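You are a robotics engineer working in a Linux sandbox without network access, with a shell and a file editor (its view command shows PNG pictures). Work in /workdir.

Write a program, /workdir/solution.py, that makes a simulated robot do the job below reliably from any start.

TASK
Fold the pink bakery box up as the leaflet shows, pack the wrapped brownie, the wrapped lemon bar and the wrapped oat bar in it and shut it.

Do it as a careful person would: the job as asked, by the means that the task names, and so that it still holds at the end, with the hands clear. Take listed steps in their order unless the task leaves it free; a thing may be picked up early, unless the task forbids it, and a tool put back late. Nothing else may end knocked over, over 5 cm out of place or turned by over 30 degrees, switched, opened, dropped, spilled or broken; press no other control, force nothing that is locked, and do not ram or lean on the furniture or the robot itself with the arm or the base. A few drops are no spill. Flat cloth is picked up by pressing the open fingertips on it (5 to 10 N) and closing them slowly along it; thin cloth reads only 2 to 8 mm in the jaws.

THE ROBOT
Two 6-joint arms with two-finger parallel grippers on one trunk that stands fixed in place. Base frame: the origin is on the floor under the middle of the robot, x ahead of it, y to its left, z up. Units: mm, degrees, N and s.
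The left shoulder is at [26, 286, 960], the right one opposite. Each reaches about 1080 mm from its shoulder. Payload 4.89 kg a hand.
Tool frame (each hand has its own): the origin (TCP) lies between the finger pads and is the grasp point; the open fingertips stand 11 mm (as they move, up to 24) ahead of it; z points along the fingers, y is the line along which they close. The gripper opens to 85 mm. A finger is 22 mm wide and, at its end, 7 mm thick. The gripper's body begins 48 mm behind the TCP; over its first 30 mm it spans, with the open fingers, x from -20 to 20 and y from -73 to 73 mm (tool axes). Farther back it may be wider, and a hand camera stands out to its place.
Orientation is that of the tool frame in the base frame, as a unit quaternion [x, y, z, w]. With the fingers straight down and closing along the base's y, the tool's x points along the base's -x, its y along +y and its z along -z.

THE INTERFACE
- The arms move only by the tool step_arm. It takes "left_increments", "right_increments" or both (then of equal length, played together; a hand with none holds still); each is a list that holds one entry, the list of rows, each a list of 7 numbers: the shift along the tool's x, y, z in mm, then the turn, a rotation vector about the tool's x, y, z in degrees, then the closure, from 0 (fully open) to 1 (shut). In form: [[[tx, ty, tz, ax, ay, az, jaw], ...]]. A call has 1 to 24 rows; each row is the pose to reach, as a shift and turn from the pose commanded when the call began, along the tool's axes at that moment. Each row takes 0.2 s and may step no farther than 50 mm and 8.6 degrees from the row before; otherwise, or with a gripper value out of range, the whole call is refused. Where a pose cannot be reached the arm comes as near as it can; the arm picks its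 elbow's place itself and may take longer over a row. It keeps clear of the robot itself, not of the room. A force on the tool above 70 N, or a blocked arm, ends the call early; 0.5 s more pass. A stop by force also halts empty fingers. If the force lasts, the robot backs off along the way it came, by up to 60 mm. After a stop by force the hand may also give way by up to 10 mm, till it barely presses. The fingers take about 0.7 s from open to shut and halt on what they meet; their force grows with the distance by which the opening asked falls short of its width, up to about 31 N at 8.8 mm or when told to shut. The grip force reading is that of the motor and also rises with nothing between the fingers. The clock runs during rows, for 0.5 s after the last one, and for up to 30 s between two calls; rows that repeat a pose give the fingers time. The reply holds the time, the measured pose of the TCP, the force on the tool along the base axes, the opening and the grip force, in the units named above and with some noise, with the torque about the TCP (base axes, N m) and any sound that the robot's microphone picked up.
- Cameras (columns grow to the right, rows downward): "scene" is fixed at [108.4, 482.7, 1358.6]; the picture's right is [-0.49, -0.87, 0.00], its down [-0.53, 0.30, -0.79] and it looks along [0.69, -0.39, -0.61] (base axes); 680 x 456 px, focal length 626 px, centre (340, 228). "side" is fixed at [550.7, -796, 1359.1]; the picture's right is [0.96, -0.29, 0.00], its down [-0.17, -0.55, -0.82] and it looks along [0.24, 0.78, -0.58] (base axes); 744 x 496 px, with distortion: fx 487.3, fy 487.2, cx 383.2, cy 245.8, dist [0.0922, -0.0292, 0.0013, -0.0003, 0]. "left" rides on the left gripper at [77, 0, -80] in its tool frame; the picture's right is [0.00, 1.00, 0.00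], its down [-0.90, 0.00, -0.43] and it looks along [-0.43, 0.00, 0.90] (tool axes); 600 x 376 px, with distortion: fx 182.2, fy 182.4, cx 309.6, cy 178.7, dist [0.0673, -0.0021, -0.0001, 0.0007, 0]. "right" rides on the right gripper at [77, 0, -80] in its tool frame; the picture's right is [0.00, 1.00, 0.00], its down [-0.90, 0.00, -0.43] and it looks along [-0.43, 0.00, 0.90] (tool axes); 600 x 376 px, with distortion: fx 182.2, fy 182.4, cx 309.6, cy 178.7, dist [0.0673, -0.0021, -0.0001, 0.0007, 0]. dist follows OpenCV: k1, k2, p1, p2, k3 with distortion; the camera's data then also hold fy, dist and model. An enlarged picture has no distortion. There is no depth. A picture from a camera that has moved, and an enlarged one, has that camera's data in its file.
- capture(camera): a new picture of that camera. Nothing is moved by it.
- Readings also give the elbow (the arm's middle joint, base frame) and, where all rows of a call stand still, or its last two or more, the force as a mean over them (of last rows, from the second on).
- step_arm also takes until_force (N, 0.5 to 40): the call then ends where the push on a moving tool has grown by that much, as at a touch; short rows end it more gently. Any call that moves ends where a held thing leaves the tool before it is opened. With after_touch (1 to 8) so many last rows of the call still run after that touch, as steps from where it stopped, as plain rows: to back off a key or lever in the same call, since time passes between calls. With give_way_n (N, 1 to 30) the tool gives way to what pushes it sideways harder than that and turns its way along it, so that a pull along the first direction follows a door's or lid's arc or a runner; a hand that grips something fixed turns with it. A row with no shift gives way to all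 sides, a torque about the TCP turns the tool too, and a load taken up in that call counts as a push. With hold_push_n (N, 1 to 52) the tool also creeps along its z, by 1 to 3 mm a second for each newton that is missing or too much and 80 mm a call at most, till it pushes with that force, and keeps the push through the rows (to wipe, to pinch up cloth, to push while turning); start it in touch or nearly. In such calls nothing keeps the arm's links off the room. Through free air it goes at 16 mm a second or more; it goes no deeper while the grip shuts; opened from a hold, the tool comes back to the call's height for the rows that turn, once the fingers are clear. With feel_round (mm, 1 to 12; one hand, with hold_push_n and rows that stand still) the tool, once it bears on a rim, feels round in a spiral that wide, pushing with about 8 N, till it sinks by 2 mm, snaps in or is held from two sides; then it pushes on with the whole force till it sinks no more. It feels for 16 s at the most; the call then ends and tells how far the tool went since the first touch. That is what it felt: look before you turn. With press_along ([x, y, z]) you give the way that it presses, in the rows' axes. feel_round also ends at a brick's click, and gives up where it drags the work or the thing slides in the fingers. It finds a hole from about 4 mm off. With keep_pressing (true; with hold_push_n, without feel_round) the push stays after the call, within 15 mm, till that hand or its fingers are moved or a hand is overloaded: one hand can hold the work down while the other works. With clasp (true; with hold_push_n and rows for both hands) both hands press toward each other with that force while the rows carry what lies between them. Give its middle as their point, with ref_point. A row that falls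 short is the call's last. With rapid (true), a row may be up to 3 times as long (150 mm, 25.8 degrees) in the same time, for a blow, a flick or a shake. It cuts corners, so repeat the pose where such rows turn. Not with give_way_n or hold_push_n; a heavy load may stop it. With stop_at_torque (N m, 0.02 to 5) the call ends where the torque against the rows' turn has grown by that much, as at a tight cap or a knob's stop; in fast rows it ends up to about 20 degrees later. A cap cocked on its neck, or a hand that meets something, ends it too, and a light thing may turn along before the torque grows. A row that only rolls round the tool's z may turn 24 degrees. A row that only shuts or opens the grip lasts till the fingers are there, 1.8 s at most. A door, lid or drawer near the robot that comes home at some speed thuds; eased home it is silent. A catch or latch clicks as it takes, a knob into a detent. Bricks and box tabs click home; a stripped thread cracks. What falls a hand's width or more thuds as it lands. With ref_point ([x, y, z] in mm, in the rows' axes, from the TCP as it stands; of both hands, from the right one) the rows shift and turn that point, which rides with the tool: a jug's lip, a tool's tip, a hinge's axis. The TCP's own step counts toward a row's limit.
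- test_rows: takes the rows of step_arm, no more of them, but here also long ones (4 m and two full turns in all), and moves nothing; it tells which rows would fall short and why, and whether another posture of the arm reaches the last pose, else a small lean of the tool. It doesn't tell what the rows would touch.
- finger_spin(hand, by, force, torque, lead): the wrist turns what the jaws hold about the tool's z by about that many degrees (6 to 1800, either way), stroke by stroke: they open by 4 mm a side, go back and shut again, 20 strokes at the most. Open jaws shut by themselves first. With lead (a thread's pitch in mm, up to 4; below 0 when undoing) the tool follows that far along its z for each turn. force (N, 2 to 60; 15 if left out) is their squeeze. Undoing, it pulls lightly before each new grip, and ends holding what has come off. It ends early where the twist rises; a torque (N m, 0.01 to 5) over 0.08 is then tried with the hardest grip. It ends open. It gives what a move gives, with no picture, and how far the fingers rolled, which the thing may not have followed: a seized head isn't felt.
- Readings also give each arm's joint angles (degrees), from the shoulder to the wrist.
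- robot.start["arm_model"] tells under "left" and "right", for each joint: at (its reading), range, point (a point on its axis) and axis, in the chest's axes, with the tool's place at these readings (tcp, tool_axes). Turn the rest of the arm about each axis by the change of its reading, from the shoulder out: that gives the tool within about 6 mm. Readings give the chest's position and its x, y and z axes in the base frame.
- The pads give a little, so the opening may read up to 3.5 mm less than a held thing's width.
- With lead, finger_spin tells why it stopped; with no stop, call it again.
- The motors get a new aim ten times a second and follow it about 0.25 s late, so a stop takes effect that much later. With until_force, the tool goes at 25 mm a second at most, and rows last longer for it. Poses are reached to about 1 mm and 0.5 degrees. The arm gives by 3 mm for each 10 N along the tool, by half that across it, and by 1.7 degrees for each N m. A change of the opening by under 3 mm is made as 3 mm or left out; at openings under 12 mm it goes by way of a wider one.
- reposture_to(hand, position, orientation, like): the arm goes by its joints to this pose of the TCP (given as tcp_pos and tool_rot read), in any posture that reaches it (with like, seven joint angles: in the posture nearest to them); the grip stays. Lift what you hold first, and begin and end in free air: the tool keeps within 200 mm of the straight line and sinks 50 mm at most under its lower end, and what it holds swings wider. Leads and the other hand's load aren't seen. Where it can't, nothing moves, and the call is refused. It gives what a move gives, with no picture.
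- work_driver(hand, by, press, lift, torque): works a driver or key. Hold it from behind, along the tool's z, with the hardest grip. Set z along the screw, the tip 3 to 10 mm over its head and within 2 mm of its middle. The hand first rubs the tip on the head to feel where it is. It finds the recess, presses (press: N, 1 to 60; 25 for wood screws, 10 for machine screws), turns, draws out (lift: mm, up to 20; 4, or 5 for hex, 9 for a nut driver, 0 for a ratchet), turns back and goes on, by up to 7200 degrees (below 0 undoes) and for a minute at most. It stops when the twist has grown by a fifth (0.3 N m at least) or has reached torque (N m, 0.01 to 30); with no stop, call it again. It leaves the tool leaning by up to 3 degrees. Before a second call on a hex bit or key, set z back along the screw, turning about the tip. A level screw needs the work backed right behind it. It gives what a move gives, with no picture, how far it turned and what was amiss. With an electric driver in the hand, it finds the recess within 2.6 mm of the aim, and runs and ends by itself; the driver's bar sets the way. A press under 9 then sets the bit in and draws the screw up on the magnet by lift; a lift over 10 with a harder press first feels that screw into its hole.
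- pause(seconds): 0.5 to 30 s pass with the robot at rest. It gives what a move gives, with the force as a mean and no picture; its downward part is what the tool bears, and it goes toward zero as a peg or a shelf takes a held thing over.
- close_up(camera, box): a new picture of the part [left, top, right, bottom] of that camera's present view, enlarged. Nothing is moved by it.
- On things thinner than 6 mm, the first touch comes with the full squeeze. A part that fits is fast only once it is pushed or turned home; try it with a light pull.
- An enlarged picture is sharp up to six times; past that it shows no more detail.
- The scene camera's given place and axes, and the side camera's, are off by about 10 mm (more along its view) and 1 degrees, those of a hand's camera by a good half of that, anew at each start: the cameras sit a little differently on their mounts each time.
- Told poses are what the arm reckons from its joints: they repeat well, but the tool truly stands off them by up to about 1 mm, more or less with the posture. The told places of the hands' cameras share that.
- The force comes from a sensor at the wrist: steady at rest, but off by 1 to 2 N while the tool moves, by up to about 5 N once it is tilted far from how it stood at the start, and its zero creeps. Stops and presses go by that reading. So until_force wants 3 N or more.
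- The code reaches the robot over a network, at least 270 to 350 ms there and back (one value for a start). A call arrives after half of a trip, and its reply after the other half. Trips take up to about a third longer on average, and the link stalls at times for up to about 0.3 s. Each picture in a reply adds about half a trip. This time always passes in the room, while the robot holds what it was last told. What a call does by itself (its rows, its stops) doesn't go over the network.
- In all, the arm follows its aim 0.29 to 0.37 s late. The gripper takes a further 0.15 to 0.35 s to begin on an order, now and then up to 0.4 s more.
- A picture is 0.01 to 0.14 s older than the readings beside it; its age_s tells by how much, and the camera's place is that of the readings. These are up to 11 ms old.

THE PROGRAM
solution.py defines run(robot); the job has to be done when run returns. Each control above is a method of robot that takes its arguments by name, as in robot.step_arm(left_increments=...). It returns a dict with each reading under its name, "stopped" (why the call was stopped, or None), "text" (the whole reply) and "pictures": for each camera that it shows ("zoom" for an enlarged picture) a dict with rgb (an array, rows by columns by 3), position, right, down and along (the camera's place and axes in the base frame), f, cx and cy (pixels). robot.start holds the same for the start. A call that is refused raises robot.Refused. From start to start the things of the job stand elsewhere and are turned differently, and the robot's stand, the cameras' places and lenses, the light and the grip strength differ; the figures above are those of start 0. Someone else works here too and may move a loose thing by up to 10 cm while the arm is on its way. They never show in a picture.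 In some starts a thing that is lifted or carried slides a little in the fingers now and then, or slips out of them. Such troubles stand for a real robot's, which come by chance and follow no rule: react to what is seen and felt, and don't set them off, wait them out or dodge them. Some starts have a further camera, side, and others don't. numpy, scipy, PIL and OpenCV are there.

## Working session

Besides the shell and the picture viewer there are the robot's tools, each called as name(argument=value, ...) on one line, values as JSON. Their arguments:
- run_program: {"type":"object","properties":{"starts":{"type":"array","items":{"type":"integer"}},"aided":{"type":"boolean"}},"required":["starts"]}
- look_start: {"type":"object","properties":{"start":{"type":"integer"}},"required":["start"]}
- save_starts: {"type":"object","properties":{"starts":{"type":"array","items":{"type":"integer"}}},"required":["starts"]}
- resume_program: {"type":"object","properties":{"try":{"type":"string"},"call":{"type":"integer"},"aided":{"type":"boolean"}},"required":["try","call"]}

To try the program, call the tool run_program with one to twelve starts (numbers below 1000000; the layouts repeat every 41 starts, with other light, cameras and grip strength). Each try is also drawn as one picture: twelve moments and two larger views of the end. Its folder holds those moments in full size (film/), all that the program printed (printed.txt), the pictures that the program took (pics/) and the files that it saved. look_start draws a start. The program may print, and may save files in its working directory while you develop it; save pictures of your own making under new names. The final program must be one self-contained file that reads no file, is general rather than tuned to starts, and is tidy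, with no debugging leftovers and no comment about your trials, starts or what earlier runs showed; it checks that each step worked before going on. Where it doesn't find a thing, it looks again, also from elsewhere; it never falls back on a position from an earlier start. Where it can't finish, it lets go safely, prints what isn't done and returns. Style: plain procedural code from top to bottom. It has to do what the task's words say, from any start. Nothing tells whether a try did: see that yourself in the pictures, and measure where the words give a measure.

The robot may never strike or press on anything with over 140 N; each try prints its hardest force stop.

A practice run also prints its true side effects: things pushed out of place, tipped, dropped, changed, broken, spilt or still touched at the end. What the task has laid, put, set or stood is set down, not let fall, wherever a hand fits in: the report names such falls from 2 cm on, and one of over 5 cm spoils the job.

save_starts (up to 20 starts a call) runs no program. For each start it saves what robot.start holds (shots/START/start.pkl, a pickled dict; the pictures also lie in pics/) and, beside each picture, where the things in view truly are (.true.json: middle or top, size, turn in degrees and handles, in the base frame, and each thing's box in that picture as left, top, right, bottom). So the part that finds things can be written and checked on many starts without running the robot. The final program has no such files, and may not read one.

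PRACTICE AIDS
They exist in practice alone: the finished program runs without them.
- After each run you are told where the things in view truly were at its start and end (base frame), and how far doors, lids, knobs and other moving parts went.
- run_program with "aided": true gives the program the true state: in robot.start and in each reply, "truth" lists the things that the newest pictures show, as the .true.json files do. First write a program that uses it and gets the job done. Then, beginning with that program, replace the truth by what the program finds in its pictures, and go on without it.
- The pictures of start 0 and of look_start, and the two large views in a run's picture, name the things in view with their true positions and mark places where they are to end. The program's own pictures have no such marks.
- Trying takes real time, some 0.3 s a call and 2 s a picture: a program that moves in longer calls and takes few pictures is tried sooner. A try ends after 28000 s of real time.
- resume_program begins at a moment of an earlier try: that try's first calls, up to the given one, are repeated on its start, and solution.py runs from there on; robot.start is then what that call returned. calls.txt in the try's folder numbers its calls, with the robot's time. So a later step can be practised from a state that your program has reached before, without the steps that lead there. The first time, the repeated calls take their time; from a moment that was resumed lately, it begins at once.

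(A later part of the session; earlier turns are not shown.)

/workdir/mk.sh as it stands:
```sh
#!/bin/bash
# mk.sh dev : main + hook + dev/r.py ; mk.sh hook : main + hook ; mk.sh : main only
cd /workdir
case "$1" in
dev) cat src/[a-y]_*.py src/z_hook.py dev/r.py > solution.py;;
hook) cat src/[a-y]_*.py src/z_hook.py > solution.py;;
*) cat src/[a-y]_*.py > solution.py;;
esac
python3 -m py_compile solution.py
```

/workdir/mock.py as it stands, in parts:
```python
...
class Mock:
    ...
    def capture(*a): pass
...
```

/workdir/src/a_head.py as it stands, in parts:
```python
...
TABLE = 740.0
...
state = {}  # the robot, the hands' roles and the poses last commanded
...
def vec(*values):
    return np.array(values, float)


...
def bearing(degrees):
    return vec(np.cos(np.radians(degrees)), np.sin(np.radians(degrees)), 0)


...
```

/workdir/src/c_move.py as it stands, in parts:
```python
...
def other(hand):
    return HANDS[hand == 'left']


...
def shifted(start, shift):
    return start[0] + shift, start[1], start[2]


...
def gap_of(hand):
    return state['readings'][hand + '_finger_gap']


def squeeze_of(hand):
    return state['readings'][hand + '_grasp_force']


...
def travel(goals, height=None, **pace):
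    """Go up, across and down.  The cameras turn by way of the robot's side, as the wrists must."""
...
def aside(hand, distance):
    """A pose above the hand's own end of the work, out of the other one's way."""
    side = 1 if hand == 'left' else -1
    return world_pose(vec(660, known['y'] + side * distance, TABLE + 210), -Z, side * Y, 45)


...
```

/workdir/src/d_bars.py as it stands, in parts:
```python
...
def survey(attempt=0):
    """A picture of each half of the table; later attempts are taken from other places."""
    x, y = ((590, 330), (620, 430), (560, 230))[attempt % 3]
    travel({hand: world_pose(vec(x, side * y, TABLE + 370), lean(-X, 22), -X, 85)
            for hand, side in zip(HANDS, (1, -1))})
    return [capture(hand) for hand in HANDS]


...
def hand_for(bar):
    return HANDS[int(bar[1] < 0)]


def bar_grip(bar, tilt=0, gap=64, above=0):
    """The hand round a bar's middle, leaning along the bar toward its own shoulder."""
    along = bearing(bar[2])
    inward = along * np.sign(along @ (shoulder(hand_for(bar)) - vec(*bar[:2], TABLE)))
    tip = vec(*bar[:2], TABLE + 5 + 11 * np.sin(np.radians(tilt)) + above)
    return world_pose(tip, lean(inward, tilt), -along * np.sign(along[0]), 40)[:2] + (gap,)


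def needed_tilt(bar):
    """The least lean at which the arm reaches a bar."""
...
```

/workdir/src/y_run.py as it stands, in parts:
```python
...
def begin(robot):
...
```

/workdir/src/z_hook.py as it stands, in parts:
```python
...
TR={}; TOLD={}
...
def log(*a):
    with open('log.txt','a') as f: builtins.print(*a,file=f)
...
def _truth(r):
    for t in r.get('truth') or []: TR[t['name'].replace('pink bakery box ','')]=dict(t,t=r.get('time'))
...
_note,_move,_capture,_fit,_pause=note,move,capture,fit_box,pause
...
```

run_program(starts=[1,9,14,35,2,16], aided=true)

```text
start 1: the program ran to its end; ended at 440 s after 222 calls; force stops 0; side effects: none; picture: runs/040_start1/film.png
truly, at the start (base frame, mm): pink bakery box middle [752.0, -117.0, 741.0], turned 29.0 degrees; wrapped brownie middle [734.0, -433.0, 749.0], turned -66.0 degrees; pink bakery box inside top [752.0, -115.0, 743.0], turned 29.0 degrees; wrapped lemon bar middle [887.0, -386.0, 749.0], turned -19.0 degrees; wrapped oat bar middle [680.0, 301.0, 749.0], turned -21.0 degrees; pink bakery box right lid wing middle [736.0, 132.0, 741.0], turned to 0.0 degrees (shut 90.0, open 0.0); pink bakery box lid flap middle [593.0, 166.0, 741.0], turned to 0.0 degrees (shut 90.0, open 0.0); pink bakery box lid middle [644.0, 76.0, 741.0], turned to -0.0 degrees (shut 90.0, open 0.0); pink bakery box right back ear middle [800.0, 39.0, 741.0], turned to 0.0 degrees (shut 90.0, open 0.0); pink bakery box left front ear middle [705.0, -273.0, 741.0], turned to -0.0 degrees (shut 90.0, open 0.0); pink bakery box back wall middle [697.0, -18.0, 741.0], turned to -0.0 degrees (shut 90.0, open 0.0); pink bakery box left lid wing middle [548.0, 26.0, 741.0], turned to 0.0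 degrees (shut 90.0, open 0.0); pink bakery box left side middle [649.0, -175.0, 741.0], turned to 0.0 degrees (shut 90.0, open 0.0); pink bakery box left back ear middle [594.0, -77.0, 741.0], turned to 0.0 degrees (shut 90.0, open 0.0); pink bakery box inner wall middle [837.0, -267.0, 741.0], turned to -0.0 degrees (shut 90.0, open 0.0); pink bakery box right side middle [855.0, -59.0, 741.0], turned to 0.0 degrees (shut 90.0, open 0.0)
truly, at the end (base frame, mm): pink bakery box middle [752.0, -117.0, 741.0], turned 29.0 degrees; wrapped brownie middle [735.0, -432.0, 749.0], turned -65.0 degrees; pink bakery box inside top [752.0, -115.0, 743.0], turned 29.0 degrees; wrapped lemon bar middle [888.0, -385.0, 749.0], turned -18.0 degrees; wrapped oat bar middle [680.0, 300.0, 749.0], turned -22.0 degrees; pink bakery box lid flap middle [593.0, 166.0, 741.0], turned to 0.0 degrees (shut 90.0, open 0.0); pink bakery box right lid wing middle [736.0, 132.0, 741.0], turned to 0.0 degrees (shut 90.0, open 0.0); pink bakery box lid middle [644.0, 76.0, 741.0], turned to -0.0 degrees (shut 90.0, open 0.0); pink bakery box right back ear middle [800.0, 39.0, 741.0], turned to 0.0 degrees (shut 90.0, open 0.0); pink bakery box left lid wing middle [548.0, 26.0, 741.0], turned to 0.0 degrees (shut 90.0, open 0.0); pink bakery box left front ear middle [705.0, -273.0, 741.0], turned to -0.0 degrees (shut 90.0, open 0.0); pink bakery box back wall middle [697.0, -18.0, 741.0], turned to -0.0 degrees (shut 90.0, open 0.0); pink bakery box inner wall middle [837.0, -267.0, 741.0], turned to -0.0 degrees (shut 90.0, open 0.0); pink bakery box wall top middle [823.0, -242.0, 741.0], turned to -0.0 degrees (shut 90.0, open 0.0); pink bakery box front wall middle [808.0, -216.0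, 741.0], turned to -0.0 degrees (shut 90.0, open 0.0); pink bakery box left side middle [649.0, -175.0, 741.0], turned to 0.0 degrees (shut 90.0, open 0.0)
truly, parts that move: pink bakery box right lid wing turns from 90 (shut) to 0 (open) degrees: 0 at the start, 0 to 0 on the way, 0 at the end; pink bakery box lid flap turns from 90 (shut) to 0 (open) degrees: 0 at the start, 0 to 0 on the way, 0 at the end; pink bakery box lid turns from 90 (shut) to 0 (open) degrees: -0 at the start, -0 to -0 on the way, -0 at the end; pink bakery box right back ear turns from 90 (shut) to 0 (open) degrees: 0 at the start, 0 to 0 on the way, 0 at the end; pink bakery box left front ear turns from 90 (shut) to 0 (open) degrees: -0 at the start, -0 to -0 on the way, -0 at the end; pink bakery box back wall turns from 90 (shut) to 0 (open) degrees: -0 at the start, -0 to -0 on the way, -0 at the end; pink bakery box left lid wing turns from 90 (shut) to 0 (open) degrees: 0 at the start, 0 to 0 on the way, 0 at the end; pink bakery box left side turns from 90 (shut) to 0 (open) degrees: 0 at the start, 0 to 0 on the way, 0 at the end

start 9: the program ran to its end; ended at 419 s after 220 calls; force stops 0; side effects: none; picture: runs/040_start9/film.png
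truly, at the start (base frame, mm): pink bakery box middle [840.0, -107.0, 741.0], turned 165.0 degrees; wrapped brownie middle [641.0, -441.0, 749.0], turned 75.0 degrees; pink bakery box inside top [840.0, -108.0, 743.0], turned 165.0 degrees; wrapped lemon bar middle [884.0, -519.0, 749.0], turned -136.0 degrees; wrapped oat bar middle [697.0, 299.0, 749.0], turned 121.0 degrees; pink bakery box right front ear middle [755.0, 32.0, 741.0], turned to -0.0 degrees (shut 90.0, open 0.0); pink bakery box right side middle [726.0, -76.0, 741.0], turned to 0.0 degrees (shut 90.0, open 0.0); pink bakery box right lid wing middle [678.0, -296.0, 741.0], turned to 0.0 degrees (shut 90.0, open 0.0); pink bakery box lid flap middle [756.0, -420.0, 741.0], turned to 0.0 degrees (shut 90.0, open 0.0); pink bakery box right back ear middle [697.0, -185.0, 741.0], turned to 0.0 degrees (shut 90.0, open 0.0); pink bakery box lid middle [783.0, -320.0, 741.0], turned to 0.0 degrees (shut 90.0, open 0.0); pink bakery box front wall middle [869.0, 3.0, 741.0], turned to -0.0 degrees (shut 90.0, open 0.0)
truly, at the end (base frame, mm): pink bakery box middle [840.0, -107.0, 741.0], turned 165.0 degrees; wrapped brownie middle [640.0, -442.0, 749.0], turned 75.0 degrees; pink bakery box inside top [840.0, -108.0, 743.0], turned 165.0 degrees; wrapped lemon bar middle [885.0, -518.0, 749.0], turned -136.0 degrees; wrapped oat bar middle [698.0, 300.0, 749.0], turned 121.0 degrees; pink bakery box lid flap middle [756.0, -420.0, 741.0], turned to 0.0 degrees (shut 90.0, open 0.0); pink bakery box right front ear middle [755.0, 32.0, 741.0], turned to -0.0 degrees (shut 90.0, open 0.0); pink bakery box right lid wing middle [678.0, -296.0, 741.0], turned to 0.0 degrees (shut 90.0, open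 0.0); pink bakery box lid middle [783.0, -320.0, 741.0], turned to 0.0 degrees (shut 90.0, open 0.0); pink bakery box inner wall middle [885.0, 60.0, 741.0], turned to -0.0 degrees (shut 90.0, open 0.0); pink bakery box wall top middle [877.0, 32.0, 741.0], turned to -0.0 degrees (shut 90.0, open 0.0); pink bakery box left lid wing middle [886.0, -352.0, 741.0], turned to 0.0 degrees (shut 90.0, open 0.0); pink bakery box front wall middle [869.0, 3.0, 741.0], turned to -0.0 degrees (shut 90.0, open 0.0); pink bakery box right back ear middle [697.0, -185.0, 741.0], turned to 0.0 degrees (shut 90.0, open 0.0); pink bakery box right side middle [726.0, -76.0, 741.0], turned to 0.0 degrees (shut 90.0, open 0.0); pink bakery box back wall middle [811.0, -216.0, 741.0], turned to -0.0 degrees (shut 90.0, open 0.0)
truly, parts that move: pink bakery box right front ear turns from 90 (shut) to 0 (open) degrees: -0 at the start, -0 to -0 on the way, -0 at the end; pink bakery box right side turns from 90 (shut) to 0 (open) degrees: 0 at the start, 0 to 0 on the way, 0 at the end; pink bakery box right lid wing turns from 90 (shut) to 0 (open) degrees: 0 at the start, 0 to 0 on the way, 0 at the end; pink bakery box lid flap turns from 90 (shut) to 0 (open) degrees: 0 at the start, 0 to 0 on the way, 0 at the end; pink bakery box right back ear turns from 90 (shut) to 0 (open) degrees: 0 at the start, 0 to 0 on the way, 0 at the end; pink bakery box lid turns from 90 (shut) to 0 (open) degrees: 0 at the start, 0 to 0 on the way, 0 at the end; pink bakery box front wall turns from 90 (shut) to 0 (open) degrees: -0 at the start, -0 to -0 on the way, -0 at the end; pink bakery box inner wall turns from 90 (shut) to 0 (open) degrees: -0 at the start, -0 to -0 on the way, -0 at the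 end

start 14: the program ran to its end; ended at 438 s after 222 calls; force stops 0; side effects: bar oat broken; picture: runs/040_start14/film.png
truly, at the start (base frame, mm): pink bakery box middle [758.0, -124.0, 741.0], turned 4.0 degrees; wrapped brownie middle [796.0, -482.0, 749.0], turned -5.0 degrees; pink bakery box inside top [758.0, -122.0, 743.0], turned 4.0 degrees; wrapped lemon bar middle [932.0, -378.0, 749.0], turned 97.0 degrees; wrapped oat bar middle [790.0, 288.0, 749.0], turned 134.0 degrees; pink bakery box left lid wing middle [633.0, 92.0, 741.0], turned to 0.0 degrees (shut 90.0, open 0.0); pink bakery box lid middle [741.0, 97.0, 741.0], turned to 0.0 degrees (shut 90.0, open 0.0); pink bakery box left back ear middle [632.0, -21.0, 741.0], turned to 0.0 degrees (shut 90.0, open 0.0); pink bakery box lid flap middle [733.0, 200.0, 741.0], turned to 0.0 degrees (shut 90.0, open 0.0); pink bakery box back wall middle [749.0, -11.0, 741.0], turned to -0.0 degrees (shut 90.0, open 0.0); pink bakery box left front ear middle [649.0, -245.0, 741.0], turned to -0.0 degrees (shut 90.0, open 0.0); pink bakery box right lid wing middle [848.0, 108.0, 741.0], turned to 0.0 degrees (shut 90.0, open 0.0); pink bakery box inner wall middle [772.0, -296.0, 741.0], turned to -0.0 degrees (shut 90.0, open 0.0); pink bakery box left side middle [640.0, -133.0, 741.0], turned to 0.0 degrees (shut 90.0, open 0.0); pink bakery box wall top middle [769.0, -267.0, 741.0], turned to -0.0 degrees (shut 90.0, open 0.0); pink bakery box right back ear middle [867.0, -3.0, 741.0], turned to 0.0 degrees (shut 90.0, open 0.0)
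truly, at the end (base frame, mm): pink bakery box middle [758.0, -124.0, 741.0], turned 4.0 degrees; wrapped brownie middle [796.0, -482.0, 749.0], turned -6.0 degrees; pink bakery box inside top [758.0, -122.0, 743.0], turned 4.0 degrees; wrapped lemon bar middle [932.0, -380.0, 749.0], turned 98.0 degrees; wrapped oat bar middle [791.0, 288.0, 749.0], turned 133.0 degrees; pink bakery box lid flap middle [733.0, 200.0, 741.0], turned to 0.0 degrees (shut 90.0, open 0.0); pink bakery box right lid wing middle [848.0, 108.0, 741.0], turned to 0.0 degrees (shut 90.0, open 0.0); pink bakery box lid middle [741.0, 97.0, 741.0], turned to 0.0 degrees (shut 90.0, open 0.0); pink bakery box left lid wing middle [633.0, 92.0, 741.0], turned to 0.0 degrees (shut 90.0, open 0.0); pink bakery box right back ear middle [867.0, -3.0, 741.0], turned to 0.0 degrees (shut 90.0, open 0.0); pink bakery box back wall middle [749.0, -11.0, 741.0], turned to -0.0 degrees (shut 90.0, open 0.0); pink bakery box inner wall middle [772.0, -296.0, 741.0], turned to -0.0 degrees (shut 90.0, open 0.0); pink bakery box left front ear middle [649.0, -245.0, 741.0], turned to -0.0 degrees (shut 90.0, open 0.0); pink bakery box wall top middle [769.0, -267.0, 741.0], turned to -0.0 degrees (shut 90.0, open 0.0); pink bakery box front wall middle [767.0, -237.0, 741.0], turned to -0.0 degrees (shut 90.0, open 0.0); pink bakery box left back ear middle [632.0, -21.0, 741.0], turned to 0.0 degrees (shut 90.0, open 0.0)
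truly, parts that move: pink bakery box left lid wing turns from 90 (shut) to 0 (open) degrees: 0 at the start, 0 to 0 on the way, 0 at the end; pink bakery box lid turns from 90 (shut) to 0 (open) degrees: 0 at the start, 0 to 0 on the way, 0 at the end; pink bakery box left back ear turns from 90 (shut) to 0 (open) degrees: 0 at the start, 0 to 0 on the way, 0 at the end; pink bakery box lid flap turns from 90 (shut) to 0 (open) degrees: 0 at the start, 0 to 0 on the way, 0 at the end; pink bakery box back wall turns from 90 (shut) to 0 (open) degrees: -0 at the start, -0 to -0 on the way, -0 at the end; pink bakery box left front ear turns from 90 (shut) to 0 (open) degrees: -0 at the start, -0 to -0 on the way, -0 at the end; pink bakery box right lid wing turns from 90 (shut) to 0 (open) degrees: 0 at the start, 0 to 0 on the way, 0 at the end; pink bakery box inner wall turns from 90 (shut) to 0 (open) degrees: -0 at the start, -0 to -0 on the way, -0 at the end

start 35: the program ran to its end; ended at 430 s after 221 calls; force stops 0; side effects: bar brownie broken; picture: runs/040_start35/film.png
truly, at the start (base frame, mm): pink bakery box middle [796.0, -126.0, 741.0], turned 52.0 degrees; wrapped brownie middle [672.0, -328.0, 749.0], turned 165.0 degrees; pink bakery box inside top [794.0, -125.0, 743.0], turned 52.0 degrees; wrapped lemon bar middle [824.0, -406.0, 749.0], turned 100.0 degrees; wrapped oat bar middle [883.0, 229.0, 749.0], turned 130.0 degrees; pink bakery box lid flap middle [539.0, 73.0, 741.0], turned to -0.0 degrees (shut 90.0, open 0.0); pink bakery box right lid wing middle [684.0, 96.0, 741.0], turned to 0.0 degrees (shut 90.0, open 0.0); pink bakery box lid middle [621.0, 9.0, 741.0], turned to -0.0 degrees (shut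 90.0, open 0.0); pink bakery box left lid wing middle [552.0, -74.0, 741.0], turned to 0.0 degrees (shut 90.0, open 0.0); pink bakery box left side middle [724.0, -220.0, 741.0], turned to 0.0 degrees (shut 90.0, open 0.0); pink bakery box back wall middle [706.0, -57.0, 741.0], turned to -0.0 degrees (shut 90.0, open 0.0); pink bakery box right back ear middle [779.0, 36.0, 741.0], turned to 0.0 degrees (shut 90.0, open 0.0); pink bakery box left front ear middle [813.0, -288.0, 741.0], turned to -0.0 degrees (shut 90.0, open 0.0); pink bakery box left back ear middle [635.0, -151.0, 741.0], turned to 0.0 degrees (shut 90.0, open 0.0)
truly, at the end (base frame, mm): pink bakery box middle [796.0, -126.0, 741.0], turned 52.0 degrees; wrapped brownie middle [676.0, -330.0, 747.0], turned 164.0 degrees; pink bakery box inside top [794.0, -125.0, 743.0], turned 52.0 degrees; wrapped lemon bar middle [823.0, -407.0, 749.0], turned 101.0 degrees; wrapped oat bar middle [882.0, 230.0, 749.0], turned 131.0 degrees; pink bakery box right back ear middle [779.0, 36.0, 741.0], turned to 0.0 degrees (shut 90.0, open 0.0); pink bakery box right lid wing middle [684.0, 96.0, 741.0], turned to 0.0 degrees (shut 90.0, open 0.0); pink bakery box right side middle [868.0, -33.0, 741.0], turned to -0.0 degrees (shut 90.0, open 0.0); pink bakery box left front ear middle [813.0, -288.0, 741.0], turned to -0.0 degrees (shut 90.0, open 0.0); pink bakery box back wall middle [706.0, -57.0, 741.0], turned to -0.0 degrees (shut 90.0, open 0.0); pink bakery box right front ear middle [957.0, -102.0, 741.0], turned to -0.0 degrees (shut 90.0, open 0.0); pink bakery box lid middle [621.0, 9.0, 741.0], turned to -0.0 degrees (shut 90.0, open 0.0); pink bakery box left side middle [724.0, -220.0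, 741.0], turned to 0.0 degrees (shut 90.0, open 0.0); leaflet middle [1136.0, -61.0, 873.0], turned -80.0 degrees; pink bakery box lid flap middle [539.0, 73.0, 741.0], turned to -0.0 degrees (shut 90.0, open 0.0); pink bakery box left back ear middle [635.0, -151.0, 741.0], turned to 0.0 degrees (shut 90.0, open 0.0)
truly, parts that move: pink bakery box lid flap turns from 90 (shut) to 0 (open) degrees: -0 at the start, -0 to -0 on the way, -0 at the end; pink bakery box right lid wing turns from 90 (shut) to 0 (open) degrees: 0 at the start, 0 to 0 on the way, 0 at the end; pink bakery box lid turns from 90 (shut) to 0 (open) degrees: -0 at the start, -0 to -0 on the way, -0 at the end; pink bakery box left lid wing turns from 90 (shut) to 0 (open) degrees: 0 at the start, 0 to 0 on the way, 0 at the end; pink bakery box left side turns from 90 (shut) to 0 (open) degrees: 0 at the start, 0 to 0 on the way, 0 at the end; pink bakery box back wall turns from 90 (shut) to 0 (open) degrees: -0 at the start, -0 to -0 on the way, -0 at the end; pink bakery box right back ear turns from 90 (shut) to 0 (open) degrees: 0 at the start, 0 to 0 on the way, 0 at the end; pink bakery box left front ear turns from 90 (shut) to 0 (open) degrees: -0 at the start, -0 to -0 on the way, -0 at the end

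start 2: the program ran to its end; ended at 447 s after 232 calls; force stops 0; side effects: none; picture: runs/040_start2/film.png
truly, at the start (base frame, mm): pink bakery box middle [754.0, -43.0, 741.0], turned 24.0 degrees; wrapped brownie middle [700.0, -426.0, 749.0], turned -53.0 degrees; pink bakery box inside top [754.0, -42.0, 743.0], turned 24.0 degrees; wrapped lemon bar middle [757.0, -323.0, 749.0], turned 170.0 degrees; wrapped oat bar middle [719.0, 385.0, 749.0], turned 54.0 degrees; pink bakery box left front ear middle [692.0, -194.0, 741.0], turned to -0.0 degrees (shut 90.0, open 0.0); pink bakery box left lid wing middle [565.0, 119.0, 741.0], turned to 0.0 degrees (shut 90.0, open 0.0); pink bakery box lid middle [665.0, 159.0, 741.0], turned to -0.0 degrees (shut 90.0, open 0.0); pink bakery box left back ear middle [601.0, 12.0, 741.0], turned to 0.0 degrees (shut 90.0, open 0.0); pink bakery box lid flap middle [623.0, 254.0, 741.0], turned to 0.0 degrees (shut 90.0, open 0.0); pink bakery box back wall middle [709.0, 60.0, 741.0], turned to -0.0 degrees (shut 90.0, open 0.0); pink bakery box left side middle [646.0, -91.0, 741.0], turned to 0.0 degrees (shut 90.0, open 0.0); pink bakery box inner wall middle [824.0, -201.0, 741.0], turned to -0.0 degrees (shut 90.0, open 0.0); pink bakery box wall top middle [812.0, -174.0, 741.0], turned to -0.0 degrees (shut 90.0, open 0.0); pink bakery box right lid wing middle [762.0, 206.0, 741.0], turned to 0.0 degrees (shut 90.0, open 0.0); pink bakery box front wall middle [800.0, -147.0, 741.0], turned to -0.0 degrees (shut 90.0, open 0.0)
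truly, at the end (base frame, mm): pink bakery box middle [754.0, -43.0, 741.0], turned 24.0 degrees; wrapped brownie middle [701.0, -428.0, 749.0], turned -52.0 degrees; pink bakery box inside top [754.0, -42.0, 743.0], turned 24.0 degrees; wrapped lemon bar middle [757.0, -324.0, 749.0], turned 171.0 degrees; wrapped oat bar middle [720.0, 386.0, 749.0], turned 53.0 degrees; pink bakery box lid flap middle [623.0, 254.0, 741.0], turned to 0.0 degrees (shut 90.0, open 0.0); pink bakery box right lid wing middle [762.0, 206.0, 741.0], turned to 0.0 degrees (shut 90.0, open 0.0); pink bakery box lid middle [665.0, 159.0, 741.0], turned to -0.0 degrees (shut 90.0, open 0.0); pink bakery box right back ear middle [817.0, 107.0, 741.0], turned to 0.0 degrees (shut 90.0, open 0.0); pink bakery box left lid wing middle [565.0, 119.0, 741.0], turned to 0.0 degrees (shut 90.0, open 0.0); pink bakery box back wall middle [709.0, 60.0, 741.0], turned to -0.0 degrees (shut 90.0, open 0.0); pink bakery box left front ear middle [692.0, -194.0, 741.0], turned to -0.0 degrees (shut 90.0, open 0.0); pink bakery box left back ear middle [601.0, 12.0, 741.0], turned to 0.0 degrees (shut 90.0, open 0.0); pink bakery box inner wall middle [824.0, -201.0, 741.0], turned to -0.0 degrees (shut 90.0, open 0.0); pink bakery box right side middle [862.0, 4.0, 741.0], turned to 0.0 degrees (shut 90.0, open 0.0); pink bakery box wall top middle [812.0, -174.0, 741.0], turned to -0.0 degrees (shut 90.0, open 0.0)
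truly, parts that move: pink bakery box left front ear turns from 90 (shut) to 0 (open) degrees: -0 at the start, -0 to -0 on the way, -0 at the end; pink bakery box left lid wing turns from 90 (shut) to 0 (open) degrees: 0 at the start, 0 to 0 on the way, 0 at the end; pink bakery box lid turns from 90 (shut) to 0 (open) degrees: -0 at the start, -0 to -0 on the way, -0 at the end; pink bakery box left back ear turns from 90 (shut) to 0 (open) degrees: 0 at the start, 0 to 0 on the way, 0 at the end; pink bakery box lid flap turns from 90 (shut) to 0 (open) degrees: 0 at the start, 0 to 0 on the way, 0 at the end; pink bakery box back wall turns from 90 (shut) to 0 (open) degrees: -0 at the start, -0 to -0 on the way, -0 at the end; pink bakery box left side turns from 90 (shut) to 0 (open) degrees: 0 at the start, 0 to 0 on the way, 0 at the end; pink bakery box inner wall turns from 90 (shut) to 0 (open) degrees: -0 at the start, -0 to -0 on the way, -0 at the end

start 16: the program ran to its end; ended at 450 s after 224 calls; force stops 0; side effects: none; picture: runs/040_start16/film.png
truly, at the start (base frame, mm): pink bakery box middle [782.0, -12.0, 741.0], turned -29.0 degrees; wrapped brownie middle [706.0, -427.0, 749.0], turned -84.0 degrees; pink bakery box inside top [783.0, -10.0, 743.0], turned -29.0 degrees; wrapped lemon bar middle [842.0, -437.0, 749.0], turned -72.0 degrees; wrapped oat bar middle [673.0, 353.0, 749.0], turned 29.0 degrees; pink bakery box left back ear middle [735.0, 144.0, 741.0], turned to 0.0 degrees (shut 90.0, open 0.0); pink bakery box left lid wing middle [799.0, 237.0, 741.0], turned to 0.0 degrees (shut 90.0, open 0.0); pink bakery box left side middle [679.0, 46.0, 741.0], turned to 0.0 degrees (shut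 90.0, open 0.0); pink bakery box lid middle [891.0, 181.0, 741.0], turned to 0.0 degrees (shut 90.0, open 0.0); pink bakery box back wall middle [838.0, 87.0, 741.0], turned to -0.0 degrees (shut 90.0, open 0.0); pink bakery box inner wall middle [698.0, -162.0, 741.0], turned to -0.0 degrees (shut 90.0, open 0.0); pink bakery box lid flap middle [942.0, 271.0, 741.0], turned to 0.0 degrees (shut 90.0, open 0.0); pink bakery box wall top middle [712.0, -136.0, 741.0], turned to -0.0 degrees (shut 90.0, open 0.0); pink bakery box front wall middle [727.0, -110.0, 741.0], turned to -0.0 degrees (shut 90.0, open 0.0); pink bakery box left front ear middle [624.0, -52.0, 741.0], turned to -0.0 degrees (shut 90.0, open 0.0); pink bakery box right lid wing middle [986.0, 131.0, 741.0], turned to 0.0 degrees (shut 90.0, open 0.0)
truly, at the end (base frame, mm): pink bakery box middle [782.0, -12.0, 741.0], turned -29.0 degrees; wrapped brownie middle [706.0, -428.0, 749.0], turned -84.0 degrees; pink bakery box inside top [783.0, -10.0, 743.0], turned -29.0 degrees; wrapped lemon bar middle [843.0, -436.0, 749.0], turned -71.0 degrees; wrapped oat bar middle [673.0, 353.0, 749.0], turned 28.0 degrees; pink bakery box left lid wing middle [799.0, 237.0, 741.0], turned to 0.0 degrees (shut 90.0, open 0.0); pink bakery box left back ear middle [735.0, 144.0, 741.0], turned to 0.0 degrees (shut 90.0, open 0.0); pink bakery box lid middle [891.0, 181.0, 741.0], turned to 0.0 degrees (shut 90.0, open 0.0); pink bakery box lid flap middle [942.0, 271.0, 741.0], turned to 0.0 degrees (shut 90.0, open 0.0); pink bakery box left side middle [679.0, 46.0, 741.0], turned to 0.0 degrees (shut 90.0, open 0.0); pink bakery box back wall middle [838.0, 87.0, 741.0], turned to -0.0 degrees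 (shut 90.0, open 0.0); pink bakery box right lid wing middle [986.0, 131.0, 741.0], turned to 0.0 degrees (shut 90.0, open 0.0); pink bakery box inner wall middle [698.0, -162.0, 741.0], turned to -0.0 degrees (shut 90.0, open 0.0); pink bakery box left front ear middle [624.0, -52.0, 741.0], turned to -0.0 degrees (shut 90.0, open 0.0); pink bakery box wall top middle [712.0, -136.0, 741.0], turned to -0.0 degrees (shut 90.0, open 0.0); pink bakery box right back ear middle [940.0, 28.0, 741.0], turned to 0.0 degrees (shut 90.0, open 0.0)
truly, parts that move: pink bakery box left back ear turns from 90 (shut) to 0 (open) degrees: 0 at the start, 0 to 0 on the way, 0 at the end; pink bakery box left lid wing turns from 90 (shut) to 0 (open) degrees: 0 at the start, 0 to 0 on the way, 0 at the end; pink bakery box left side turns from 90 (shut) to 0 (open) degrees: 0 at the start, 0 to 0 on the way, 0 at the end; pink bakery box lid turns from 90 (shut) to 0 (open) degrees: 0 at the start, 0 to 0 on the way, 0 at the end; pink bakery box back wall turns from 90 (shut) to 0 (open) degrees: -0 at the start, -0 to -0 on the way, -0 at the end; pink bakery box inner wall turns from 90 (shut) to 0 (open) degrees: -0 at the start, -0 to -0 on the way, -0 at the end; pink bakery box lid flap turns from 90 (shut) to 0 (open) degrees: 0 at the start, 0 to 0 on the way, 0 at the end; pink bakery box wall top turns from 90 (shut) to 0 (open) degrees: -0 at the start, -0 to -0 on the way, -0 at the end
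```

```bash
cd /workdir; for s in 1 9 14 35 2 16; do echo == $s; grep -E "^G" runs/040_start$s/log.txt | cut -c1-260; done
```

```text
== 1
G brownie  E:39.2/0.8(2.6) E:39.6/0.8(2.6) [z=36 t=0 39.6/0.5] E:37.7/1.3(2.4) E:39.6/0.1(2.4)
G brownie  M:37.7/1.5(2.2) M:38.4/0.6(2.0) M:38.8/0.8(2.4) M:36.8/1.9(2.2)
G brownie  C:36.8/1.0(3.8) C:37.2/1.6(2.6) C:38.4/1.0(2.5) C:38.8/0.8(4.1)
G brownie  A:38.4/1.1(6.8) A:38.8/0.8(3.2) A:38.8/0.8(3.8) A:38.8/0.2(3.8)
G lemon  E:40.0/2.0(2.5) E:40.0/3.0(2.4) [z=42 t=0 40.0/3.3] E:40.0/1.1(2.3) E:40.0/3.2(2.6)
G lemon  M:39.6/3.0(3.5) M:40.0/4.3(2.0) M:39.6/3.5(2.0) M:39.2/3.5(2.0)
G lemon  C:39.6/3.7(2.2) C:39.2/3.6(2.4) C:39.2/4.1(2.4) C:40.0/6.4(2.4)
G lemon  A:39.2/3.6(3.8) A:39.6/4.4(3.4) A:40.0/5.5(3.2) A:38.8/0.2(6.3)
G oat  E:39.6/1.3(2.6) E:40.0/0.8(2.4) [z=35 t=1 39.6/0.6] E:39.6/2.0(2.6) E:40.0/1.9(2.4)
G oat  M:40.0/0.0(3.6) M:37.9/0.0(2.2) M:38.8/1.1(2.0) M:38.4/0.1(2.4)
G oat  C:38.8/0.2(2.4) C:38.4/0.0(2.4) C:38.4/0.0(2.4) C:38.4/0.2(2.4)
G oat  A:38.4/0.1(3.4) A:38.4/0.1(3.6) A:38.4/0.1(3.4) A:38.4/0.0(3.8)
== 9
G brownie  E:39.5/0.4(2.6) E:39.5/0.4(2.4) [z=37 t=0 40.0/1.0] E:38.8/0.7(2.5) E:39.2/0.5(2.3)
G brownie  M:38.8/1.5(2.4) M:38.8/0.8(2.1) M:37.2/0.7(2.3) M:38.5/0.3(1.9)
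G brownie  C:38.8/0.9(2.3) C:37.2/1.3(2.6) C:38.5/1.4(2.3) C:38.8/0.4(2.2)
G brownie  A:37.2/1.5(3.9) A:38.5/1.0(3.7) A:38.8/0.6(3.3) A:38.8/0.5(3.3)
G lemon  E:39.5/1.6(2.5) E:39.5/0.8(4.5) [z=42 t=0 39.5/0.9] E:39.5/1.4(2.5) E:39.5/1.0(4.5)
G lemon  M:39.5/2.5(2.3) M:39.5/2.1(2.3) M:39.5/2.8(2.1) M:39.5/2.1(1.9)
G lemon  C:39.5/2.6(2.3) C:39.5/2.6(2.3) C:39.5/2.7(2.4) C:40.0/2.8(2.3)
G lemon  A:39.5/1.5(3.7) A:39.5/2.5(3.3) A:39.5/2.4(3.5) A:39.5/2.6(3.3)
G oat  E:40.0/1.2(2.5) E:39.5/1.7(2.6) [z=42 t=0 39.5/1.5] E:39.5/0.1(4.7) E:39.5/0.3(2.5)
G oat  M:38.5/4.4(2.1) M:38.8/1.7(2.3) M:39.2/1.2(2.9) M:39.2/0.7(2.1)
G oat  C:38.8/1.3(2.3) C:39.2/1.1(2.4) C:38.8/1.6(2.3) C:39.2/0.9(2.1)
G oat  A:38.8/1.4(3.1) A:39.2/0.9(3.3) A:38.8/1.3(3.3) A:38.8/0.8(6.3)
== 14
G brownie  E:39.7/0.1(2.8) E:39.7/0.5(2.4) [z=34 t=0 39.7/0.0] E:38.7/0.9(2.3) E:39.2/0.7(2.6)
G brownie  M:38.4/1.6(2.4) M:38.7/0.9(2.0) M:38.4/0.7(3.3) M:38.4/0.9(2.0)
G brownie  C:38.7/1.0(2.4) C:39.2/0.6(2.2) C:38.4/0.9(2.4) C:38.4/0.4(2.3)
G brownie  A:38.7/1.2(3.8) A:38.7/0.3(3.8) A:38.4/0.5(3.9) A:38.4/0.8(3.3)
G lemon  E:39.7/1.6(2.4) E:39.7/2.5(2.5) [z=42 t=0 39.7/2.9] E:40.0/1.4(2.6) E:40.0/3.8(2.4)
G lemon  M:39.2/1.5(3.5) M:39.7/3.7(2.0) M:39.2/3.4(2.1) M:39.2/3.2(2.4)
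G lemon  C:39.2/1.4(2.3) C:39.2/1.9(2.5) C:39.2/3.5(2.2) C:39.7/2.6(4.0)
G lemon  A:39.7/4.1(3.3) A:39.2/2.6(3.7) A:39.2/1.9(6.5) A:38.7/2.7(6.7)
G oat  E:39.7/1.2(2.4) E:40.0/0.7(2.5) [z=42 t=0 40.0/0.7] E:39.7/2.2(2.6) E:39.7/1.3(2.4)
G oat  M:38.7/0.0(3.3) M:38.7/0.0(2.3) M:38.7/0.1(2.6) M:38.7/0.0(2.3)
G oat  C:38.1/0.0(2.4) C:38.1/0.2(2.4) C:38.1/0.0(2.4) C:38.1/0.1(2.4)
G oat  A:38.1/0.0(3.6) A:38.1/0.0(3.6) A:38.1/0.1(3.9) A:38.1/0.1(4.0)
== 35
G brownie  E:39.5/1.1(2.4) E:39.5/1.2(2.3) [z=0 t=0 39.3/0.0] E:40.0/2.3(2.4) E:39.5/0.1(2.5)
G brownie  M:37.2/1.3(3.7) M:36.9/1.5(2.2) M:36.9/1.6(2.1) M:36.9/1.5(2.5)
G brownie  C:36.9/1.4(3.8) C:36.9/1.5(2.3) C:36.9/1.6(2.6) C:36.9/1.5(2.6)
G brownie  A:36.9/1.5(3.5) A:38.7/0.2(6.5) A:38.7/0.1(4.0) A:38.7/0.4(3.5)
G lemon  E:39.5/1.0(2.5) E:40.0/0.6(2.3) [z=42 t=0 40.0/0.7] E:39.3/2.2(2.5) E:38.7/0.0(4.1)
G lemon  M:37.7/5.5(2.4) M:38.5/0.5(1.9) M:38.7/0.5(2.4) M:38.7/0.3(2.3)
G lemon  C:38.7/0.1(2.1) C:38.7/0.1(2.3) C:38.7/0.1(2.4) C:38.7/1.0(2.3)
G lemon  A:38.7/0.6(3.5) A:38.7/0.1(3.3) A:39.3/0.6(3.5) A:38.5/1.2(3.5)
G oat  E:39.5/1.2(2.6) E:39.5/0.5(2.7) [z=42 t=0 39.5/1.2] E:39.3/1.6(2.4) E:39.5/0.9(2.5)
G oat  M:39.3/2.5(1.9) M:38.7/4.0(2.5) M:38.7/0.0(3.8) M:38.7/0.1(2.1)
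G oat  C:38.7/0.1(2.4) C:38.7/0.1(2.3) C:38.7/0.1(2.1) C:38.7/0.1(2.3)
G oat  A:38.7/0.1(3.7) A:38.7/0.2(3.4) A:38.7/0.1(3.6) A:38.7/0.0(3.7)
== 2
G brownie  E:39.6/0.3(2.3) E:39.2/0.4(4.3) [z=36 t=0 39.2/0.6] E:39.6/0.3(4.1) E:39.2/0.7(2.7)
G brownie  M:38.3/0.7(2.4) M:38.9/1.0(2.4) M:37.6/1.1(3.7) M:38.9/0.2(2.3)
G brownie  C:39.2/0.9(3.4) C:38.9/0.6(3.2) C:38.9/1.1(3.7) C:37.6/1.0(2.3)
G brownie  A:39.2/0.9(12.5) A:38.9/0.7(3.3) A:36.7/1.7(6.6) A:38.0/1.0(3.7)
G lemon  E:39.6/1.6(2.5) E:40.0/0.7(4.2) [z=42 t=0 39.6/1.0] E:40.0/2.4(2.5) E:40.3/2.8(4.9)
G lemon  M:39.6/3.5(2.1) M:40.0/3.4(1.9) M:39.6/2.2(3.2) M:39.6/2.5(1.9)
G lemon  C:39.6/2.2(2.3) C:39.6/2.7(2.3) C:39.6/2.5(2.3) C:40.3/4.1(2.3)
G lemon  A:39.2/2.0(3.3) A:39.6/3.2(3.3) A:40.3/3.3(3.3) A:39.6/1.5(6.1)
G oat  E:39.6/0.8(2.5) E:39.6/1.8(2.5) [z=42 t=0 39.6/1.8] E:38.9/0.2(4.5) E:39.2/0.4(2.4)
G oat  M:38.9/1.6(2.1) M:39.2/0.8(2.2) M:38.9/1.0(2.3) M:38.9/0.2(2.3)
G oat  C:39.2/0.5(3.7) C:38.3/0.9(2.4) C:38.9/0.5(2.3) C:38.9/0.1(2.3)
G oat  A:38.9/0.5(3.4) A:38.9/0.3(3.6) A:38.9/0.4(3.6) A:38.3/0.1(3.5)
== 16
G brownie  E:39.7/1.0(2.6) E:39.7/0.4(2.6) [z=40 t=0 39.7/0.8] E:38.0/1.0(2.8) E:39.1/0.6(2.6)
G brownie  M:38.3/1.0(2.2) M:38.9/0.6(2.0) M:36.8/1.7(2.4) M:38.9/0.2(3.8)
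G brownie  C:38.9/0.1(2.2) C:38.9/0.0(2.5) C:38.9/0.1(2.3) C:39.1/0.7(2.6)
G brownie  A:38.3/0.6(3.5) A:38.3/0.2(3.3) A:38.9/0.0(3.4) A:38.9/0.3(3.7)
G lemon  E:39.7/2.2(6.0) E:40.0/1.3(2.7) [z=42 t=0 39.7/0.7] E:40.0/2.5(2.6) E:39.7/1.7(4.5)
G lemon  M:40.0/3.3(2.5) M:39.7/2.3(3.6) M:39.7/3.9(2.0) M:40.0/4.4(2.0)
G lemon  C:40.0/2.9(2.7) C:39.7/2.5(2.4) C:39.7/2.8(2.2) C:40.0/3.7(2.4)
G lemon  A:39.7/2.4(3.8) A:40.0/2.9(3.7) A:40.0/4.0(3.8) A:39.1/3.2(9.6)
G oat  E:39.7/0.9(2.6) E:40.0/0.4(2.6) [z=41 t=0 40.0/0.7] E:39.7/1.3(2.6) E:39.1/0.0(4.5)
G oat  M:38.9/1.6(2.0) M:39.1/1.2(2.3) M:39.1/2.6(2.4) M:38.9/2.5(2.3)
G oat  C:38.9/0.5(3.4) C:38.9/0.0(2.4) C:38.9/0.1(2.4) C:38.9/0.0(2.3)
G oat  A:38.9/0.0(3.6) A:38.9/0.0(3.5) A:38.9/0.1(3.6) A:39.1/0.6(3.6)
```

```bash
cd /workdir && cat > dev/r.py <<'EOF'

def run(robot):
    begin(robot); _truth(robot.start)
    survey()
    rng=np.random.default_rng(1)
    bars={n.split()[1]:vec(*t['centre'][:2],t['yaw']) for n,t in TR.items() if n.startswith('wrapped')}
    def go(hand,gaps,dz=0):
        t=state['readings']['time']; p=state[hand][0]
        _move({hand:[(p+Z*dz*(i+1),None,g) for i,g in enumerate(gaps)]})
        return f"{gap_of(hand)}/{squeeze_of(hand)}({state['readings']['time']-t:.1f})"
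    for seq in ([38.3]*5,[39.5]*5,[38.3]+[39.5]*4,[38.3]*2+[39.5]*3,[37]+[38.3]*4,[37]+[39]*4,[37]+[39.5]*4):
        s=''
        for k in range(3):
            go('left',[47]*2); go('left',[43.5]*3); s+=' '+go('left',seq,-0.35)
        log('G air',seq,s)
    P={'T':([[43.5]*3,[38.3]+[39.5]*4],-0.35),'S':([[43.5]*3,[39.5]*5],-0.35)}
    for name,bar in bars.items():
        hand=hand_for(bar)
        travel({other(hand): aside(other(hand), 400)})
        for _ in range(3):
            travel({hand:bar_grip(bar,needed_tilt(bar),85,50)}); capture(hand)
            t=[t for n,t in TR.items() if n.startswith('wrapped '+name)][0]; bar[:]=*t['centre'][:2],t['yaw']
        tilt=needed_tilt(bar)
        travel({hand:bar_grip(bar,tilt,66,22)},TABLE+80)
        _move({hand:[bar_grip(bar,tilt,66,3)]},mm=5)
        for pats in ('SSSSSSSS','TTTTTTTT'):
            s=''
            for i,p in enumerate(pats):
                b=bar+np.r_[bearing(bar[2]+90)[:2]*rng.uniform(-1.5,1.5),rng.uniform(-2,2)]
                go(hand,[48]*2)
                _move({hand:[bar_grip(b,tilt,48,2 if P[p][1] else 0)]*2})
                s+=f' {p}:'+[go(hand,g,P[p][1]*(j==1)) for j,g in enumerate(P[p][0])][-1]
            log('G',name,s)
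        go(hand,[66]*3)
        _move({hand:[shifted(state[hand],100*Z)]})
EOF
./mk.sh dev
```

```text
(no output)
```

run_program(starts=[14,1], aided=true)

```text
start 14: the program ran to its end; ended at 536 s after 291 calls; force stops 0; side effects: bar oat broken; picture: runs/041_start14/film.png
truly, at the start (base frame, mm): pink bakery box middle [758.0, -124.0, 741.0], turned 4.0 degrees; wrapped brownie middle [796.0, -482.0, 749.0], turned -5.0 degrees; pink bakery box inside top [758.0, -122.0, 743.0], turned 4.0 degrees; wrapped lemon bar middle [932.0, -378.0, 749.0], turned 97.0 degrees; wrapped oat bar middle [790.0, 288.0, 749.0], turned 134.0 degrees; pink bakery box left lid wing middle [633.0, 92.0, 741.0], turned to 0.0 degrees (shut 90.0, open 0.0); pink bakery box lid middle [741.0, 97.0, 741.0], turned to 0.0 degrees (shut 90.0, open 0.0); pink bakery box left back ear middle [632.0, -21.0, 741.0], turned to 0.0 degrees (shut 90.0, open 0.0); pink bakery box lid flap middle [733.0, 200.0, 741.0], turned to 0.0 degrees (shut 90.0, open 0.0); pink bakery box back wall middle [749.0, -11.0, 741.0], turned to -0.0 degrees (shut 90.0, open 0.0); pink bakery box left front ear middle [649.0, -245.0, 741.0], turned to -0.0 degrees (shut 90.0, open 0.0); pink bakery box right lid wing middle [848.0, 108.0, 741.0], turned to 0.0 degrees (shut 90.0, open 0.0); pink bakery box inner wall middle [772.0, -296.0, 741.0], turned to -0.0 degrees (shut 90.0, open 0.0); pink bakery box left side middle [640.0, -133.0, 741.0], turned to 0.0 degrees (shut 90.0, open 0.0); pink bakery box wall top middle [769.0, -267.0, 741.0], turned to -0.0 degrees (shut 90.0, open 0.0); pink bakery box right back ear middle [867.0, -3.0, 741.0], turned to 0.0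 degrees (shut 90.0, open 0.0)
truly, at the end (base frame, mm): pink bakery box middle [758.0, -124.0, 741.0], turned 4.0 degrees; wrapped brownie middle [796.0, -481.0, 749.0], turned -7.0 degrees; pink bakery box inside top [758.0, -122.0, 743.0], turned 4.0 degrees; wrapped lemon bar middle [932.0, -378.0, 749.0], turned 97.0 degrees; wrapped oat bar middle [789.0, 287.0, 749.0], turned 133.0 degrees; pink bakery box lid flap middle [733.0, 200.0, 741.0], turned to 0.0 degrees (shut 90.0, open 0.0); pink bakery box right lid wing middle [848.0, 108.0, 741.0], turned to 0.0 degrees (shut 90.0, open 0.0); pink bakery box lid middle [741.0, 97.0, 741.0], turned to 0.0 degrees (shut 90.0, open 0.0); pink bakery box left lid wing middle [633.0, 92.0, 741.0], turned to 0.0 degrees (shut 90.0, open 0.0); pink bakery box right back ear middle [867.0, -3.0, 741.0], turned to 0.0 degrees (shut 90.0, open 0.0); pink bakery box back wall middle [749.0, -11.0, 741.0], turned to -0.0 degrees (shut 90.0, open 0.0); pink bakery box inner wall middle [772.0, -296.0, 741.0], turned to -0.0 degrees (shut 90.0, open 0.0); pink bakery box left front ear middle [649.0, -245.0, 741.0], turned to -0.0 degrees (shut 90.0, open 0.0); pink bakery box wall top middle [769.0, -267.0, 741.0], turned to -0.0 degrees (shut 90.0, open 0.0); pink bakery box front wall middle [767.0, -237.0, 741.0], turned to -0.0 degrees (shut 90.0, open 0.0); pink bakery box left back ear middle [632.0, -21.0, 741.0], turned to 0.0 degrees (shut 90.0, open 0.0)
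truly, parts that move: pink bakery box left lid wing turns from 90 (shut) to 0 (open) degrees: 0 at the start, 0 to 0 on the way, 0 at the end; pink bakery box lid turns from 90 (shut) to 0 (open) degrees: 0 at the start, 0 to 0 on the way, 0 at the end; pink bakery box left back ear turns from 90 (shut) to 0 (open) degrees: 0 at the start, 0 to 0 on the way, 0 at the end; pink bakery box lid flap turns from 90 (shut) to 0 (open) degrees: 0 at the start, 0 to 0 on the way, 0 at the end; pink bakery box back wall turns from 90 (shut) to 0 (open) degrees: -0 at the start, -0 to -0 on the way, -0 at the end; pink bakery box left front ear turns from 90 (shut) to 0 (open) degrees: -0 at the start, -0 to -0 on the way, -0 at the end; pink bakery box right lid wing turns from 90 (shut) to 0 (open) degrees: 0 at the start, 0 to 0 on the way, 0 at the end; pink bakery box inner wall turns from 90 (shut) to 0 (open) degrees: -0 at the start, -0 to -0 on the way, -0 at the end

start 1: the program ran to its end; ended at 538 s after 291 calls; force stops 0; side effects: none; picture: runs/041_start1/film.png
truly, at the start (base frame, mm): pink bakery box middle [752.0, -117.0, 741.0], turned 29.0 degrees; wrapped brownie middle [734.0, -433.0, 749.0], turned -66.0 degrees; pink bakery box inside top [752.0, -115.0, 743.0], turned 29.0 degrees; wrapped lemon bar middle [887.0, -386.0, 749.0], turned -19.0 degrees; wrapped oat bar middle [680.0, 301.0, 749.0], turned -21.0 degrees; pink bakery box right lid wing middle [736.0, 132.0, 741.0], turned to 0.0 degrees (shut 90.0, open 0.0); pink bakery box lid flap middle [593.0, 166.0, 741.0], turned to 0.0 degrees (shut 90.0, open 0.0); pink bakery box lid middle [644.0, 76.0, 741.0], turned to -0.0 degrees (shut 90.0, open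 0.0); pink bakery box right back ear middle [800.0, 39.0, 741.0], turned to 0.0 degrees (shut 90.0, open 0.0); pink bakery box left front ear middle [705.0, -273.0, 741.0], turned to -0.0 degrees (shut 90.0, open 0.0); pink bakery box back wall middle [697.0, -18.0, 741.0], turned to -0.0 degrees (shut 90.0, open 0.0); pink bakery box left lid wing middle [548.0, 26.0, 741.0], turned to 0.0 degrees (shut 90.0, open 0.0); pink bakery box left side middle [649.0, -175.0, 741.0], turned to 0.0 degrees (shut 90.0, open 0.0); pink bakery box left back ear middle [594.0, -77.0, 741.0], turned to 0.0 degrees (shut 90.0, open 0.0); pink bakery box inner wall middle [837.0, -267.0, 741.0], turned to -0.0 degrees (shut 90.0, open 0.0); pink bakery box right side middle [855.0, -59.0, 741.0], turned to 0.0 degrees (shut 90.0, open 0.0)
truly, at the end (base frame, mm): pink bakery box middle [752.0, -117.0, 741.0], turned 29.0 degrees; wrapped brownie middle [734.0, -432.0, 749.0], turned -66.0 degrees; pink bakery box inside top [752.0, -115.0, 743.0], turned 29.0 degrees; wrapped lemon bar middle [888.0, -385.0, 749.0], turned -18.0 degrees; wrapped oat bar middle [680.0, 300.0, 749.0], turned -22.0 degrees; pink bakery box lid flap middle [593.0, 166.0, 741.0], turned to 0.0 degrees (shut 90.0, open 0.0); pink bakery box right lid wing middle [736.0, 132.0, 741.0], turned to 0.0 degrees (shut 90.0, open 0.0); pink bakery box lid middle [644.0, 76.0, 741.0], turned to -0.0 degrees (shut 90.0, open 0.0); pink bakery box right back ear middle [800.0, 39.0, 741.0], turned to 0.0 degrees (shut 90.0, open 0.0); pink bakery box left lid wing middle [548.0, 26.0, 741.0], turned to 0.0 degrees (shut 90.0, open 0.0); pink bakery box left front ear middle [705.0, -273.0, 741.0], turned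 to -0.0 degrees (shut 90.0, open 0.0); pink bakery box back wall middle [697.0, -18.0, 741.0], turned to -0.0 degrees (shut 90.0, open 0.0); pink bakery box inner wall middle [837.0, -267.0, 741.0], turned to -0.0 degrees (shut 90.0, open 0.0); pink bakery box wall top middle [823.0, -242.0, 741.0], turned to -0.0 degrees (shut 90.0, open 0.0); pink bakery box front wall middle [808.0, -216.0, 741.0], turned to -0.0 degrees (shut 90.0, open 0.0); pink bakery box left side middle [649.0, -175.0, 741.0], turned to 0.0 degrees (shut 90.0, open 0.0)
truly, parts that move: pink bakery box right lid wing turns from 90 (shut) to 0 (open) degrees: 0 at the start, 0 to 0 on the way, 0 at the end; pink bakery box lid flap turns from 90 (shut) to 0 (open) degrees: 0 at the start, 0 to 0 on the way, 0 at the end; pink bakery box lid turns from 90 (shut) to 0 (open) degrees: -0 at the start, -0 to -0 on the way, -0 at the end; pink bakery box right back ear turns from 90 (shut) to 0 (open) degrees: 0 at the start, 0 to 0 on the way, 0 at the end; pink bakery box left front ear turns from 90 (shut) to 0 (open) degrees: -0 at the start, -0 to -0 on the way, -0 at the end; pink bakery box back wall turns from 90 (shut) to 0 (open) degrees: -0 at the start, -0 to -0 on the way, -0 at the end; pink bakery box left lid wing turns from 90 (shut) to 0 (open) degrees: 0 at the start, 0 to 0 on the way, 0 at the end; pink bakery box left side turns from 90 (shut) to 0 (open) degrees: 0 at the start, 0 to 0 on the way, 0 at the end
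```

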